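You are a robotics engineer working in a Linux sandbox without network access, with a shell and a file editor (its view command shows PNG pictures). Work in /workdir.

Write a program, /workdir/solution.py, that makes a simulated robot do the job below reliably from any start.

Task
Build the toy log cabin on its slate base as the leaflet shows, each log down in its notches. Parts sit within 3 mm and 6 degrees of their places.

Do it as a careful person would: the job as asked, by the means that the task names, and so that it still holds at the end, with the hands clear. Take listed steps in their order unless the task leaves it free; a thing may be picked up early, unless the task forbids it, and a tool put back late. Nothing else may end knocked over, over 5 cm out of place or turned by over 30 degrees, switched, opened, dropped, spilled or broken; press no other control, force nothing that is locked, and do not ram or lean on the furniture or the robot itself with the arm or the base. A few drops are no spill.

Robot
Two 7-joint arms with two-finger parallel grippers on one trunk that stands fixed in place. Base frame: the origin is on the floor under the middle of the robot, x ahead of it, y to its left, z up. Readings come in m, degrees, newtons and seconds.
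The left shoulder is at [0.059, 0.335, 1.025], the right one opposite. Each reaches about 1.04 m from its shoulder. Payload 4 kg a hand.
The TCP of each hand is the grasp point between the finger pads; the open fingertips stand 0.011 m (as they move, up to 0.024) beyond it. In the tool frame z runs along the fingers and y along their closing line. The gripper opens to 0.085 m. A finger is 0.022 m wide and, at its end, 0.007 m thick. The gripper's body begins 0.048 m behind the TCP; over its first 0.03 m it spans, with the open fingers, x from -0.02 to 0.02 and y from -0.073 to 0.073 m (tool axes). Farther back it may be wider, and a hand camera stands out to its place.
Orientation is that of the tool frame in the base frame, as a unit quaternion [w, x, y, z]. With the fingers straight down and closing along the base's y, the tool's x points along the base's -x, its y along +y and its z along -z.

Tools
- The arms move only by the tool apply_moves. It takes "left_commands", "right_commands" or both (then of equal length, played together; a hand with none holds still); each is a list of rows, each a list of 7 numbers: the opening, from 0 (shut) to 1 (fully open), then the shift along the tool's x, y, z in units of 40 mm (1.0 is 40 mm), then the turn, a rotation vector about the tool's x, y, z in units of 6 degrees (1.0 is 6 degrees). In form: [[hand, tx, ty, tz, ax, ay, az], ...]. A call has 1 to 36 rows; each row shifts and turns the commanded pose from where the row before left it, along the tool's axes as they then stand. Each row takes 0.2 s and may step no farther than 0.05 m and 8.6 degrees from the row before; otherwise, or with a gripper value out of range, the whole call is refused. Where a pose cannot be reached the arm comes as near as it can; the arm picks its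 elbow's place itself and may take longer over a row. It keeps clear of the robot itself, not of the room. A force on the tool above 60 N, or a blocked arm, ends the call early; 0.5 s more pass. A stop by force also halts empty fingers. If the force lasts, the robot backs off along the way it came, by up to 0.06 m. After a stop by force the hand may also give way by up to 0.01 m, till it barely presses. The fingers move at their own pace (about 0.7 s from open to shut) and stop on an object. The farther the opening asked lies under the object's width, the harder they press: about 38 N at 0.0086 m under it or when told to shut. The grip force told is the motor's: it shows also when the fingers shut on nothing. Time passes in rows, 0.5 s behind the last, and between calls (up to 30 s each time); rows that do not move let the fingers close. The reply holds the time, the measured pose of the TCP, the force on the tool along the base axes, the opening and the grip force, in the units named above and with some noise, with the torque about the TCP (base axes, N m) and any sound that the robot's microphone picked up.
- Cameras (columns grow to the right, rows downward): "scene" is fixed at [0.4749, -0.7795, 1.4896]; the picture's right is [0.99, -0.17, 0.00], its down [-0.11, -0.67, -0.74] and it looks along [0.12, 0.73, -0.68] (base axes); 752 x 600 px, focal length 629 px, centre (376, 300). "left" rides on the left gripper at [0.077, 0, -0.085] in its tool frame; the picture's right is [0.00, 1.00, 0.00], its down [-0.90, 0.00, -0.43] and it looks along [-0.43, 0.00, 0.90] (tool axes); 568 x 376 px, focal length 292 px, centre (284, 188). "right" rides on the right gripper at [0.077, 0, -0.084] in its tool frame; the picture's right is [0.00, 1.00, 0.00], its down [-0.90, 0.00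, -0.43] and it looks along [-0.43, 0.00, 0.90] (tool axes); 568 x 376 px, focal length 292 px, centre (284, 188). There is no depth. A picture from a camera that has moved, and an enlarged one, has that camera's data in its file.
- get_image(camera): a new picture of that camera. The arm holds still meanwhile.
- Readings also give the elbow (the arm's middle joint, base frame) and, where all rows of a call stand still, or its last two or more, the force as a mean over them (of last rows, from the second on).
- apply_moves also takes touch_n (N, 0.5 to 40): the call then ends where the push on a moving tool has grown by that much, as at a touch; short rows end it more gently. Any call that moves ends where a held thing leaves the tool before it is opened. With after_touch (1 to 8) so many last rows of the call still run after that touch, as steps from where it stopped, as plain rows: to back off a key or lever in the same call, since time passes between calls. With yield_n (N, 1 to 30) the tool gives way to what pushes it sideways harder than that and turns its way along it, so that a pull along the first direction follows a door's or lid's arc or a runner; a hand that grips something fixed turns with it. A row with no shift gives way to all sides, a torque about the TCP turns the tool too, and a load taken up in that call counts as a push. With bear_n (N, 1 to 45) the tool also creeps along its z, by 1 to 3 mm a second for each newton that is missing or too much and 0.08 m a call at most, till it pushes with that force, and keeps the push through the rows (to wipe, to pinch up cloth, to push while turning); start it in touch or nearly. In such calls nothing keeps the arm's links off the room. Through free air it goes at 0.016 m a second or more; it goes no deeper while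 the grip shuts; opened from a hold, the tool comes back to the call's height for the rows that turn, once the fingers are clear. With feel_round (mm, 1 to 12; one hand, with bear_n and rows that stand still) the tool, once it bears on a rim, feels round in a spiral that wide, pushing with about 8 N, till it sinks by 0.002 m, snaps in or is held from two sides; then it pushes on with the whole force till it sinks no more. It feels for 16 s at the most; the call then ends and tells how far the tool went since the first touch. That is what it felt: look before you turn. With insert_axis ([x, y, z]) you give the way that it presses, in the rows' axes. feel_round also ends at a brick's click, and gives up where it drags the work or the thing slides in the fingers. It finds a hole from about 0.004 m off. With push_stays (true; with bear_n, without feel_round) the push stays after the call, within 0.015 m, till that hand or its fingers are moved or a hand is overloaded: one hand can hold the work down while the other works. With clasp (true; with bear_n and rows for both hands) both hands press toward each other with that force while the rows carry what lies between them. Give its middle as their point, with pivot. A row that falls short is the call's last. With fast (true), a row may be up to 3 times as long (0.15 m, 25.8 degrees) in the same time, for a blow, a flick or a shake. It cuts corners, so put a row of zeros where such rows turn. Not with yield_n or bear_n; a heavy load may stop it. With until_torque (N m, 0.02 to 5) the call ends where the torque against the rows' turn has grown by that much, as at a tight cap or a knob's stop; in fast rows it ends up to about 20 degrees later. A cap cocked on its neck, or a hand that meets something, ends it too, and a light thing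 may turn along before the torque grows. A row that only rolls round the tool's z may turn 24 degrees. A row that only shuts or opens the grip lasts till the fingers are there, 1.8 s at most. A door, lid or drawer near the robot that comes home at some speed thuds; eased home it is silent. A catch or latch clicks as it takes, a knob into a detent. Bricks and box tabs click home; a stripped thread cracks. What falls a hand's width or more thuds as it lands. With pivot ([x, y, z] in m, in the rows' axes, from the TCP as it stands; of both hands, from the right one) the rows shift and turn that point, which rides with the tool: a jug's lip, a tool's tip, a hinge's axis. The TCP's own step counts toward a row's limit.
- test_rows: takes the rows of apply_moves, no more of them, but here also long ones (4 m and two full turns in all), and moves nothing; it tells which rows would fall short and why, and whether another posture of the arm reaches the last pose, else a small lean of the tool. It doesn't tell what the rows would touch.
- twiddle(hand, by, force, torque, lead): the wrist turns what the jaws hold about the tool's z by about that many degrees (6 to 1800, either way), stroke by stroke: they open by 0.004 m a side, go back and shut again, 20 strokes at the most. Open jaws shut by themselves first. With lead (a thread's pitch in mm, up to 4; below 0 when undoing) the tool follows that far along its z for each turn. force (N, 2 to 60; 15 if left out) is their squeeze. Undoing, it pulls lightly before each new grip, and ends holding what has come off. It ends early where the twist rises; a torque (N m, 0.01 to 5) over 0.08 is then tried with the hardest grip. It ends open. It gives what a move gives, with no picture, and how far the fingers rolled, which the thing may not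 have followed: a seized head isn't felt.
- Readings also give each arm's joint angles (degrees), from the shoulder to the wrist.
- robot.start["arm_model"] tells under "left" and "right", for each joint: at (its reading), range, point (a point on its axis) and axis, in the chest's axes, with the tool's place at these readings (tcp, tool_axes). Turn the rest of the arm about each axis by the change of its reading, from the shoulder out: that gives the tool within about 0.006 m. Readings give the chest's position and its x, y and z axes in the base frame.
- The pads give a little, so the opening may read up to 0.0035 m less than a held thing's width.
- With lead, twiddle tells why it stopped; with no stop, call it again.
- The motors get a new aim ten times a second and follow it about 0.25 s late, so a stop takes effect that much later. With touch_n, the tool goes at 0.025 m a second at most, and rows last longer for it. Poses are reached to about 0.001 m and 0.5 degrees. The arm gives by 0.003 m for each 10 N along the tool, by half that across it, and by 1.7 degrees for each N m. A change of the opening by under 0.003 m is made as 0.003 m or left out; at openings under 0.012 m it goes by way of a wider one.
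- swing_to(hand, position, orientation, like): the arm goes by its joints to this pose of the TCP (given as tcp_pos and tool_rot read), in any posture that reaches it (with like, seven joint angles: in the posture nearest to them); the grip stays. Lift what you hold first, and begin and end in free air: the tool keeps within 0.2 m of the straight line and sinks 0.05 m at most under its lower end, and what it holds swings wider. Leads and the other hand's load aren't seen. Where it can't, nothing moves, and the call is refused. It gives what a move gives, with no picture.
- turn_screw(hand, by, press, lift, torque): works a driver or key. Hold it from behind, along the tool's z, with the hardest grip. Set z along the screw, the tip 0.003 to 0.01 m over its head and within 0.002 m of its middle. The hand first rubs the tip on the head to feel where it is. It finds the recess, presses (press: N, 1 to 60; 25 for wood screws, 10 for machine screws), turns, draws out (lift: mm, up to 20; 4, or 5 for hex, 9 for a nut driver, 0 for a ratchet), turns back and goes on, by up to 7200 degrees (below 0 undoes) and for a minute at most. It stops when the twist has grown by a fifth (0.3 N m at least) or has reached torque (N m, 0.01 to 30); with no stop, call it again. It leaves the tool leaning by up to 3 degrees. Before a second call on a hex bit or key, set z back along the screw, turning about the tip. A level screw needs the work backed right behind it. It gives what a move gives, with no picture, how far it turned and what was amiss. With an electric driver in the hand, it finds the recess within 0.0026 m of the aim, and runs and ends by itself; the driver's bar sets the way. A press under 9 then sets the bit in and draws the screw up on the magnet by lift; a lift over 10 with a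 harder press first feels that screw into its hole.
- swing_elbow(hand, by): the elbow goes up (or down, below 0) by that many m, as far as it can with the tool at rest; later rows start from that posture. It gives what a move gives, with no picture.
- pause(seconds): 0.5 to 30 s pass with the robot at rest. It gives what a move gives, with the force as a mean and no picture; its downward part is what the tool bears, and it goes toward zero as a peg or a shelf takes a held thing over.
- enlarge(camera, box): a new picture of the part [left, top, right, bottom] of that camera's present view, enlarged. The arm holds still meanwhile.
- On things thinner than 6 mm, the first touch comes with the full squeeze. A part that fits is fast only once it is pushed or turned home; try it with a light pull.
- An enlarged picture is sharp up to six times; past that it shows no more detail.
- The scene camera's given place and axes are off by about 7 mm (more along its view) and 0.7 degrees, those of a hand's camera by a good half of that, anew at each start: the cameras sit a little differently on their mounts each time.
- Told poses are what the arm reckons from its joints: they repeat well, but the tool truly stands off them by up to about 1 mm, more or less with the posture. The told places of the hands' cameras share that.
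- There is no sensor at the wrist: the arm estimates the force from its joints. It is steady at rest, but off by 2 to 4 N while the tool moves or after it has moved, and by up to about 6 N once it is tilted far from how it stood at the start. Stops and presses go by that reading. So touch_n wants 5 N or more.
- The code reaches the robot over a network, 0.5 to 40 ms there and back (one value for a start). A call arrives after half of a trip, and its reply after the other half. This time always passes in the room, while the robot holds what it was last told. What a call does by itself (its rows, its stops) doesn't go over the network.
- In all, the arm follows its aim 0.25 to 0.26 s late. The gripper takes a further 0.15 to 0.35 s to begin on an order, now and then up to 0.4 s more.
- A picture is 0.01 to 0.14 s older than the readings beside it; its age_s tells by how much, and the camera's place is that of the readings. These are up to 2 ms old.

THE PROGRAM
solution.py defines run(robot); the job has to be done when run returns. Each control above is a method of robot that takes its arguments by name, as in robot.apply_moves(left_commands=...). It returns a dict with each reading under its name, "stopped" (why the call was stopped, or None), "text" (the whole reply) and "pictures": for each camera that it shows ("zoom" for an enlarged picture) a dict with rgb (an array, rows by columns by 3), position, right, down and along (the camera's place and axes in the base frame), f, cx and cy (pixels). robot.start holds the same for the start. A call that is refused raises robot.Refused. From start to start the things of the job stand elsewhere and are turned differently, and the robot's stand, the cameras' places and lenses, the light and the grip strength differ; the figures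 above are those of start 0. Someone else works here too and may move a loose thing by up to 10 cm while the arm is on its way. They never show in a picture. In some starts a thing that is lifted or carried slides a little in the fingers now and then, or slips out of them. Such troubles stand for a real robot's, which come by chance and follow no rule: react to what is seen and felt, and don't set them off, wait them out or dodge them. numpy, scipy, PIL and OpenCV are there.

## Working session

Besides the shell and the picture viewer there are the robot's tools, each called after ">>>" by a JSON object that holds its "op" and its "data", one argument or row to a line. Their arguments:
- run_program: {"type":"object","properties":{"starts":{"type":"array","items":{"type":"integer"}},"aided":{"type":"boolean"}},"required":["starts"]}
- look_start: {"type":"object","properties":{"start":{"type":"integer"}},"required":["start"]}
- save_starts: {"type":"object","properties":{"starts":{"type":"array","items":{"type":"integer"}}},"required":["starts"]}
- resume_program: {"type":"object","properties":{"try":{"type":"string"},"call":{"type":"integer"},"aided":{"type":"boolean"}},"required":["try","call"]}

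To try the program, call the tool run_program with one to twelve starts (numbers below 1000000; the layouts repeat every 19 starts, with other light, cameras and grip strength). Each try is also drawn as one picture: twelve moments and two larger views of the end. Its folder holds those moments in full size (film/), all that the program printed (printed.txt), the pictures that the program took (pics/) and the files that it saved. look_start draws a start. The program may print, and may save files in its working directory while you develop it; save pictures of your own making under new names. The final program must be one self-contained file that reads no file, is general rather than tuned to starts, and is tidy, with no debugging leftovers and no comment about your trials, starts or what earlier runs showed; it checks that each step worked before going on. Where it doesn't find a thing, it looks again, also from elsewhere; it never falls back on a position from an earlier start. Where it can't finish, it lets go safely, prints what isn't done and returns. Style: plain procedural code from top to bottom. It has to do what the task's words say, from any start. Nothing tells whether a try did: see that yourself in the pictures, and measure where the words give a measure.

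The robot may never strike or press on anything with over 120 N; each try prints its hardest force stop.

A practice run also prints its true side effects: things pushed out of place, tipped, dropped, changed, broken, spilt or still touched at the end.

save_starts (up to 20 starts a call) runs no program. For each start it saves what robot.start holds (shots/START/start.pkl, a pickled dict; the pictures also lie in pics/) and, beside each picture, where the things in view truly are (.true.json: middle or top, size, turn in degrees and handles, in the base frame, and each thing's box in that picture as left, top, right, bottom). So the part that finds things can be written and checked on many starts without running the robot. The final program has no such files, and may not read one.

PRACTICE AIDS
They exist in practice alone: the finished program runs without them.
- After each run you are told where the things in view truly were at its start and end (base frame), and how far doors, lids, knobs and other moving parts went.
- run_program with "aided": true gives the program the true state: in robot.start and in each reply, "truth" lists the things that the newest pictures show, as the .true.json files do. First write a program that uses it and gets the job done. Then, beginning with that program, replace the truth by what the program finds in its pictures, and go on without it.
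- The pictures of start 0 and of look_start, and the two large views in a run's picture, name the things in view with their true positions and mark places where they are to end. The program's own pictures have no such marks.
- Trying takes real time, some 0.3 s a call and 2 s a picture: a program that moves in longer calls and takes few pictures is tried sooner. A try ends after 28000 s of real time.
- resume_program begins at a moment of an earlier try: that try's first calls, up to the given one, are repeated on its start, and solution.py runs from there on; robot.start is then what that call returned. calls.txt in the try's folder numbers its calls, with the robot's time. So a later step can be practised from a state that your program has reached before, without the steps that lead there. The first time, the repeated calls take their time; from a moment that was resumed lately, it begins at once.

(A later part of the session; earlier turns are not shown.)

```bash
cd /workdir && cat src/d_find.py src/e_survey.py
```

```text
# ---------------------------------------------------------------- finding things on the table

PLAIN, WOOD, RED, GREY, HIDDEN = range(5)
COLOUR_OF = {'log': WOOD, 'gable': WOOD, 'roof': RED, 'stone': GREY, 'slate': GREY}
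CELL = 2 * MM
GRID_X, GRID_Y = np.arange(0.44, 1.0, CELL), np.arange(-0.66, 0.66, CELL)
MOUNT_LEEWAY = spread(3, 3, 7, 0.4, 0.4, 0.4)
LEVELS = np.array([2, 12, 22, 40, 90, 130]) * MM


def sort_colours(view, known=()):
    """Sorts the pixels by how their hue differs from the commonest, which is the table's. Known things are left out."""
    r, g, b = np.log(cv2.GaussianBlur(view['rgb'], (0, 0), 1.0) + 8).transpose(2, 0, 1)
    red, yellow = r - g, g - b
    colours = np.full(red.shape, PLAIN, np.uint8)
    rows = view['size'][1] * 2 // 3
    counts, reds, yellows = np.histogram2d(red[:rows].ravel(), yellow[:rows].ravel(), 100, [[-1, 1], [-1, 1]])
    counts = cv2.GaussianBlur(counts, (0, 0), 1.5) * (reds[:-1, None] < yellows[None, :-1] - 0.12)
    i, j = np.unravel_index(counts.argmax(), counts.shape)
    red, yellow = red - reds[i] - 0.01, yellow - yellows[j] - 0.01
    colours[(yellow < -0.04) & (red - yellow > 0.11)] = GREY
    colours[(red > 0.17) & (yellow > 0.0)] = WOOD
    colours[(red > 0.5) & (yellow < 0.11 * red)] = RED
    to_camera = inv(whole(view['chain']))
    for body in [*known, *view['riders']]:
        for piece in body['shape']['solids']:
            cover = np.zeros(colours.shape, np.uint8)
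            corners = pixels(view, moved(to_camera @ where_is(body), piece['points']))
            cv2.fillConvexPoly(cover, cv2.convexHull(np.clip(corners, -3000, 3000).round().astype(np.int32)), 1)
            if piece['paint'] in COLOUR_OF:
                cover &= colours == COLOUR_OF[piece['paint']]
            else:
                cover = cv2.dilate(cover, np.ones((15, 15), np.uint8))
            colours[cover > 0] = HIDDEN
    view['colours'] = colours


def colours_at(views, z, stride=1):
    """The colour that each view shows at each cell of a level grid at this height."""
    x, y = np.meshgrid(GRID_X[::stride], GRID_Y[::stride])
    points = np.dstack([x, y, np.full(x.shape, z)])
    seen = []
    for view in views:
        at = pixels(view, moved(inv(whole(view['chain'])), points)).astype(np.float32)
        seen.append(cv2.remap(view['colours'], at, None, cv2.INTER_NEAREST, borderValue=HIDDEN))
    return np.array(seen)


def table_height(views):
    """The views agree best on where wood is at the height of the logs' middles."""
    heights, agreement = np.arange(0.6, 0.9, 4 * MM), []
    for z in heights:
        seen = colours_at(views, z, 3)
        wood, looks = (seen == WOOD).sum(0), (seen != HIDDEN).sum(0)
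        agreement.append((wood * (wood - 1)).sum() / max(1, (wood * (looks - 1)).sum()))
    return heights[np.argmax(agreement)] - LOG_HEIGHT / 2 * MM


def evidence(views, floor):
    """For each level and colour, a map from 1 (all views show it there) to -1 (it is not there)."""
    maps = {}
    for level in LEVELS:
        seen = colours_at(views, floor + level)
        looks = (seen != HIDDEN).sum(0)
        for colour in (WOOD, RED, GREY):
            maps[level, colour] = np.maximum((3 * (seen == colour).sum(0) - 2 * looks) / np.maximum(looks, 1), -1).astype(np.float32)
    return maps


def resting(kind, T=np.eye(4)):
    """The pose in which a part turned like this rests on a level floor, its middle over the origin."""
    points = moved(T, SHAPES[kind]['points'])
    low, high = points.min(0), points.max(0)
    return shifted(T, -np.r_[(low + high)[:2] / 2, low[2]])


def likely_poses(maps, floor, kind, rest, count):
    """Slides the part's level sections over the maps at every heading and returns the best poses."""
    radius = np.linalg.norm(moved(rest, SHAPES[kind]['points'])[:, :2], axis=1).max()
    half = int(radius / CELL) + 6
    x, y = np.meshgrid(*[np.arange(-half, half + 1) * CELL] * 2)
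    stencils, total = {}, 0
    for level, colour in maps:
        solids = [piece for piece in SHAPES[kind]['solids'] if COLOUR_OF.get(piece['paint']) == colour]
        points = moved(inv(rest), np.c_[x.ravel(), y.ravel(), np.full(x.size, level)])
        inside = (distances(points, solids) < 0.1 * MM).reshape(x.shape).astype(np.float32) if solids else 0 * x
        if inside.any():
            ring = cv2.dilate(inside, np.ones((9, 9))) - cv2.dilate(inside, np.ones((3, 3)))
            stencils[level, colour] = inside - 0.5 * ring * inside.sum() / ring.sum()
            total += 1.5 * inside.sum()
    turn = 360 if kind in ('base', 'chimney') or slant(rest) > 1 else 180
    yaws = np.linspace(0, turn, int(np.radians(turn) * radius / (8 * MM)) + 1, endpoint=False)
    best, best_yaw = np.full((len(GRID_Y), len(GRID_X)), -9.0), np.zeros((len(GRID_Y), len(GRID_X)))
    for yaw in yaws:
        warp = cv2.getRotationMatrix2D((half, half), -yaw, 1)
        score = sum(cv2.filter2D(maps[key], -1, cv2.warpAffine(stencil, warp, x.shape)) for key, stencil in stencils.items())
        best_yaw[score > best], best = yaw, np.maximum(best, score)
    rows, columns = np.nonzero((best == cv2.dilate(best, np.ones((11, 11)))) & (best > 0.3 * total))
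    order = np.argsort(-best[rows, columns])[:count]
    return [pose(GRID_X[j], GRID_Y[i], floor, best_yaw[i, j]) @ rest for i, j in zip(rows[order], columns[order])]


def showing(views, body, most=3):
    """The views that show the body nearest to their middles."""
    def off_centre(view):
        seen = moved(inv(whole(view['chain'])) @ where_is(body), body['shape']['points'].mean(0))
        return np.abs((pixels(view, seen) - view['centre'] * [1, 0.7]) / view['centre'] / [1, 0.7]).max()

    return [view for view in sorted(views, key=off_centre)[:most] if off_centre(view) < 1.2]


def slide_to_fit(views, others, body, reaches, leeway=spread(8, 8, 1.5, 0, 0, 8)):
    """Fits a body that rests on something level. Returns how well the pictures confirm it."""
    T = where_is(body)
    stand = link(pose(*T[:3, 3], heading(T)))
    body['chain'] = [stand, link(inv(stand['T']) @ T)]
    fit(views, others + [body], [body], [(stand, stand['T'].copy(), leeway)], reaches)
    body['chain'] = [link(where_is(body))]
    return support(views, others + [body], body)[0]


def overlaps(body, others):
    points = body['shape']['edges'][:, :3]
    core = points + (points.mean(0) - points) * 0.3
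    return gap(moved(where_is(body), core), others, 1 * MM) <= 0


def detect(views, maps, floor, known, kind, count, least, rests=None):
    """Up to so many more things of this kind whose edges the pictures confirm at least by that share."""
    found, tries = [], 0
    for rest in rests or [resting(kind)]:
        for T in likely_poses(maps, floor, kind, rest, 60):
            body = make_body(kind, T)
            nearest = showing(views, body)
            if not nearest or overlaps(body, known + found):
                continue
            middle = shifted(np.eye(4), (T @ inv(rest))[:3, 3])
            turns = (0, 180) if kind == 'base' else (0, 90, 180, 270) if kind == 'chimney' else (0,)
            guesses = [make_body(kind, middle @ pose(yaw=turn) @ inv(middle) @ T) for turn in turns]
            shares = [slide_to_fit(nearest, known + found, guess, (7, 4, 2)) for guess in guesses]
            body, tries = guesses[np.argmax(shares)], tries + 1
            note('detect', kind, np.round(shares, 2), quiet=True)
            if max(shares) > least and not overlaps(body, known + found):
                found.append(body)
            if len(found) == count or tries > count + 5:
                return found
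    return found


def calibrate_on_fingers(hand, views):
    """Finds how the camera sits on the hand from where the fingers show, starting from several guesses."""
    fingers, free, results = [view['riders'][0] for view in views], [(hand['mount'], hand['told'], MOUNT_LEEWAY)], []
    for shift in itertools.product((-3, 3), (-3, 3), (-9, 0, 9)):
        hand['mount']['T'] = hand['told'] @ pose(*np.array(shift) * MM)
        fit(views, [], fingers, free, (14, 7, 3))
        results.append((sum(support([view], [], view['riders'][0])[0] for view in views), hand['mount']['T']))
    hand['mount']['T'] = max(results, key=lambda result: result[0])[1]


# ---------------------------------------------------------------- surveying the table

KIT = {'long log': 4, 'short log': 4, 'stub log': 4, 'roof': 2, 'gable': 2, 'chimney': 1}
VIEW_LEEWAY = spread(0.7, 0.7, 0.7, 0.06, 0.06, 0.06)


def park(job, hand):
    """Takes the hand back off the table, to its own side."""
    if job['working'] is hand:
        travel(job, hand, tool_pose([0.42, hand['side'] * 0.42, 1.03, 15, 0, 0]))
        job['working'] = None


def take_turn(job, hand):
    """Only one hand is over the table at a time."""
    if job['working'] and job['working'] is not hand:
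        park(job, job['working'])
    job['working'] = hand


def look_from(job, hand, goals):
    take_turn(job, hand)
    views = []
    for goal in goals:
        travel(job, hand, goal)
        views.append(take_view(job, hand))
    return views


def overview(job, hand, shift=0.0):
    """Pictures straight down on the hand's half of the table."""
    if not hand['load']:
        hand['opening'] = FULL_OPENING
    spots = [[x + shift, hand['side'] * (y + shift), 1.1] for x, y in ((0.58, 0.12), (0.77, 0.12), (0.77, 0.38), (0.58, 0.38))]
    return look_from(job, hand, [viewpoint(hand, spot, 0.0) for spot in spots])


def adjust(job, views, reaches, mounts=()):
    """Fits all known things and the views to each other, and the cameras' mounts if they are given."""
    base = job['cabin'][0]
    free = [(view['chain'][0], view['told'], VIEW_LEEWAY) for view in views] + list(mounts)
    free.append((base['chain'][0], where_is(base), spread(4, 4, 4, 0, 0, 1.5)))
    for body in job['loose']:
        free.append((body['chain'][0], where_is(body), spread(2, 2, 0.7, 0, 0, 1.5)))
    fingers = [view['riders'][0] for view in views] if mounts else []
    fit(views, standing(job), standing(job) + fingers, free, reaches)
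    job['floor'] = where_is(base)[2, 3] - SLATE * MM


def missing(job):
    have = [body['kind'] for body in standing(job) + [hand['load'] for hand in job['hands'] if hand['load']]]
    return {kind: count - have.count(kind) for kind, count in KIT.items() if count > have.count(kind)}


def find_base(job, views):
    for view in views:
        sort_colours(view)
    floor = table_height(views)
    job['cabin'] = detect(views, evidence(views, floor), floor, [], 'base', 1, 0.55)
    return bool(job['cabin'])


def find_parts(job, views, mounts=()):
    """Finds the loose parts anew: first the plain cases, then those that the others partly hide."""
    job['loose'] = []
    adjust(job, views, (8, 4), mounts)
    for least in (0.8, 0.65):
        for view in views:
            sort_colours(view, standing(job))
        maps = evidence(views, job['floor'])
        for kind, count in missing(job).items():
            job['loose'] += detect(views, maps, job['floor'], standing(job), kind, count, least)
        adjust(job, views, (3,), mounts)
        if not missing(job):
            break
    note('survey', missing(job), round(job['floor'], 4))


def first_survey(job):
    """Finds the base and the parts, and with them how the cameras sit on the hands."""
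    views = []
    for shift in (0.0, 0.04, -0.04):
        for hand in job['hands']:
            views += overview(job, hand, shift)
            calibrate_on_fingers(hand, views[-3:-1])
        if find_base(job, views):
            break
    else:
        return False
    middle = where_is(job['cabin'][0])[:3, 3]
    for hand in job['hands'][::-1]:
        side = hand['side']
        views += look_from(job, hand, [viewpoint(hand, middle, 0.27, (25, -side * 15), side * 60),
                                       viewpoint(hand, middle, 0.27, (20, -side * 20), -side * 90)])
    find_parts(job, views, [(hand['mount'], hand['told'], MOUNT_LEEWAY) for hand in job['hands']])
    job['free out to'] = max(moved(where_is(job['cabin'][0]), SHAPES['base']['points'])[:, 0])
    note('mounts', *[fmt(offset(hand['told'], hand['mount']['T'])) for hand in job['hands']])
    return True


def survey(job):
    """Looks the whole table over again, and once more from other places if something is missing."""
    views = []
    for shift in (0.0, 0.04):
        for hand in sorted(job['hands'], key=lambda hand: hand is not job['working']):
            views += overview(job, hand, shift)
        find_parts(job, views)
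        if not missing(job):
            break
```

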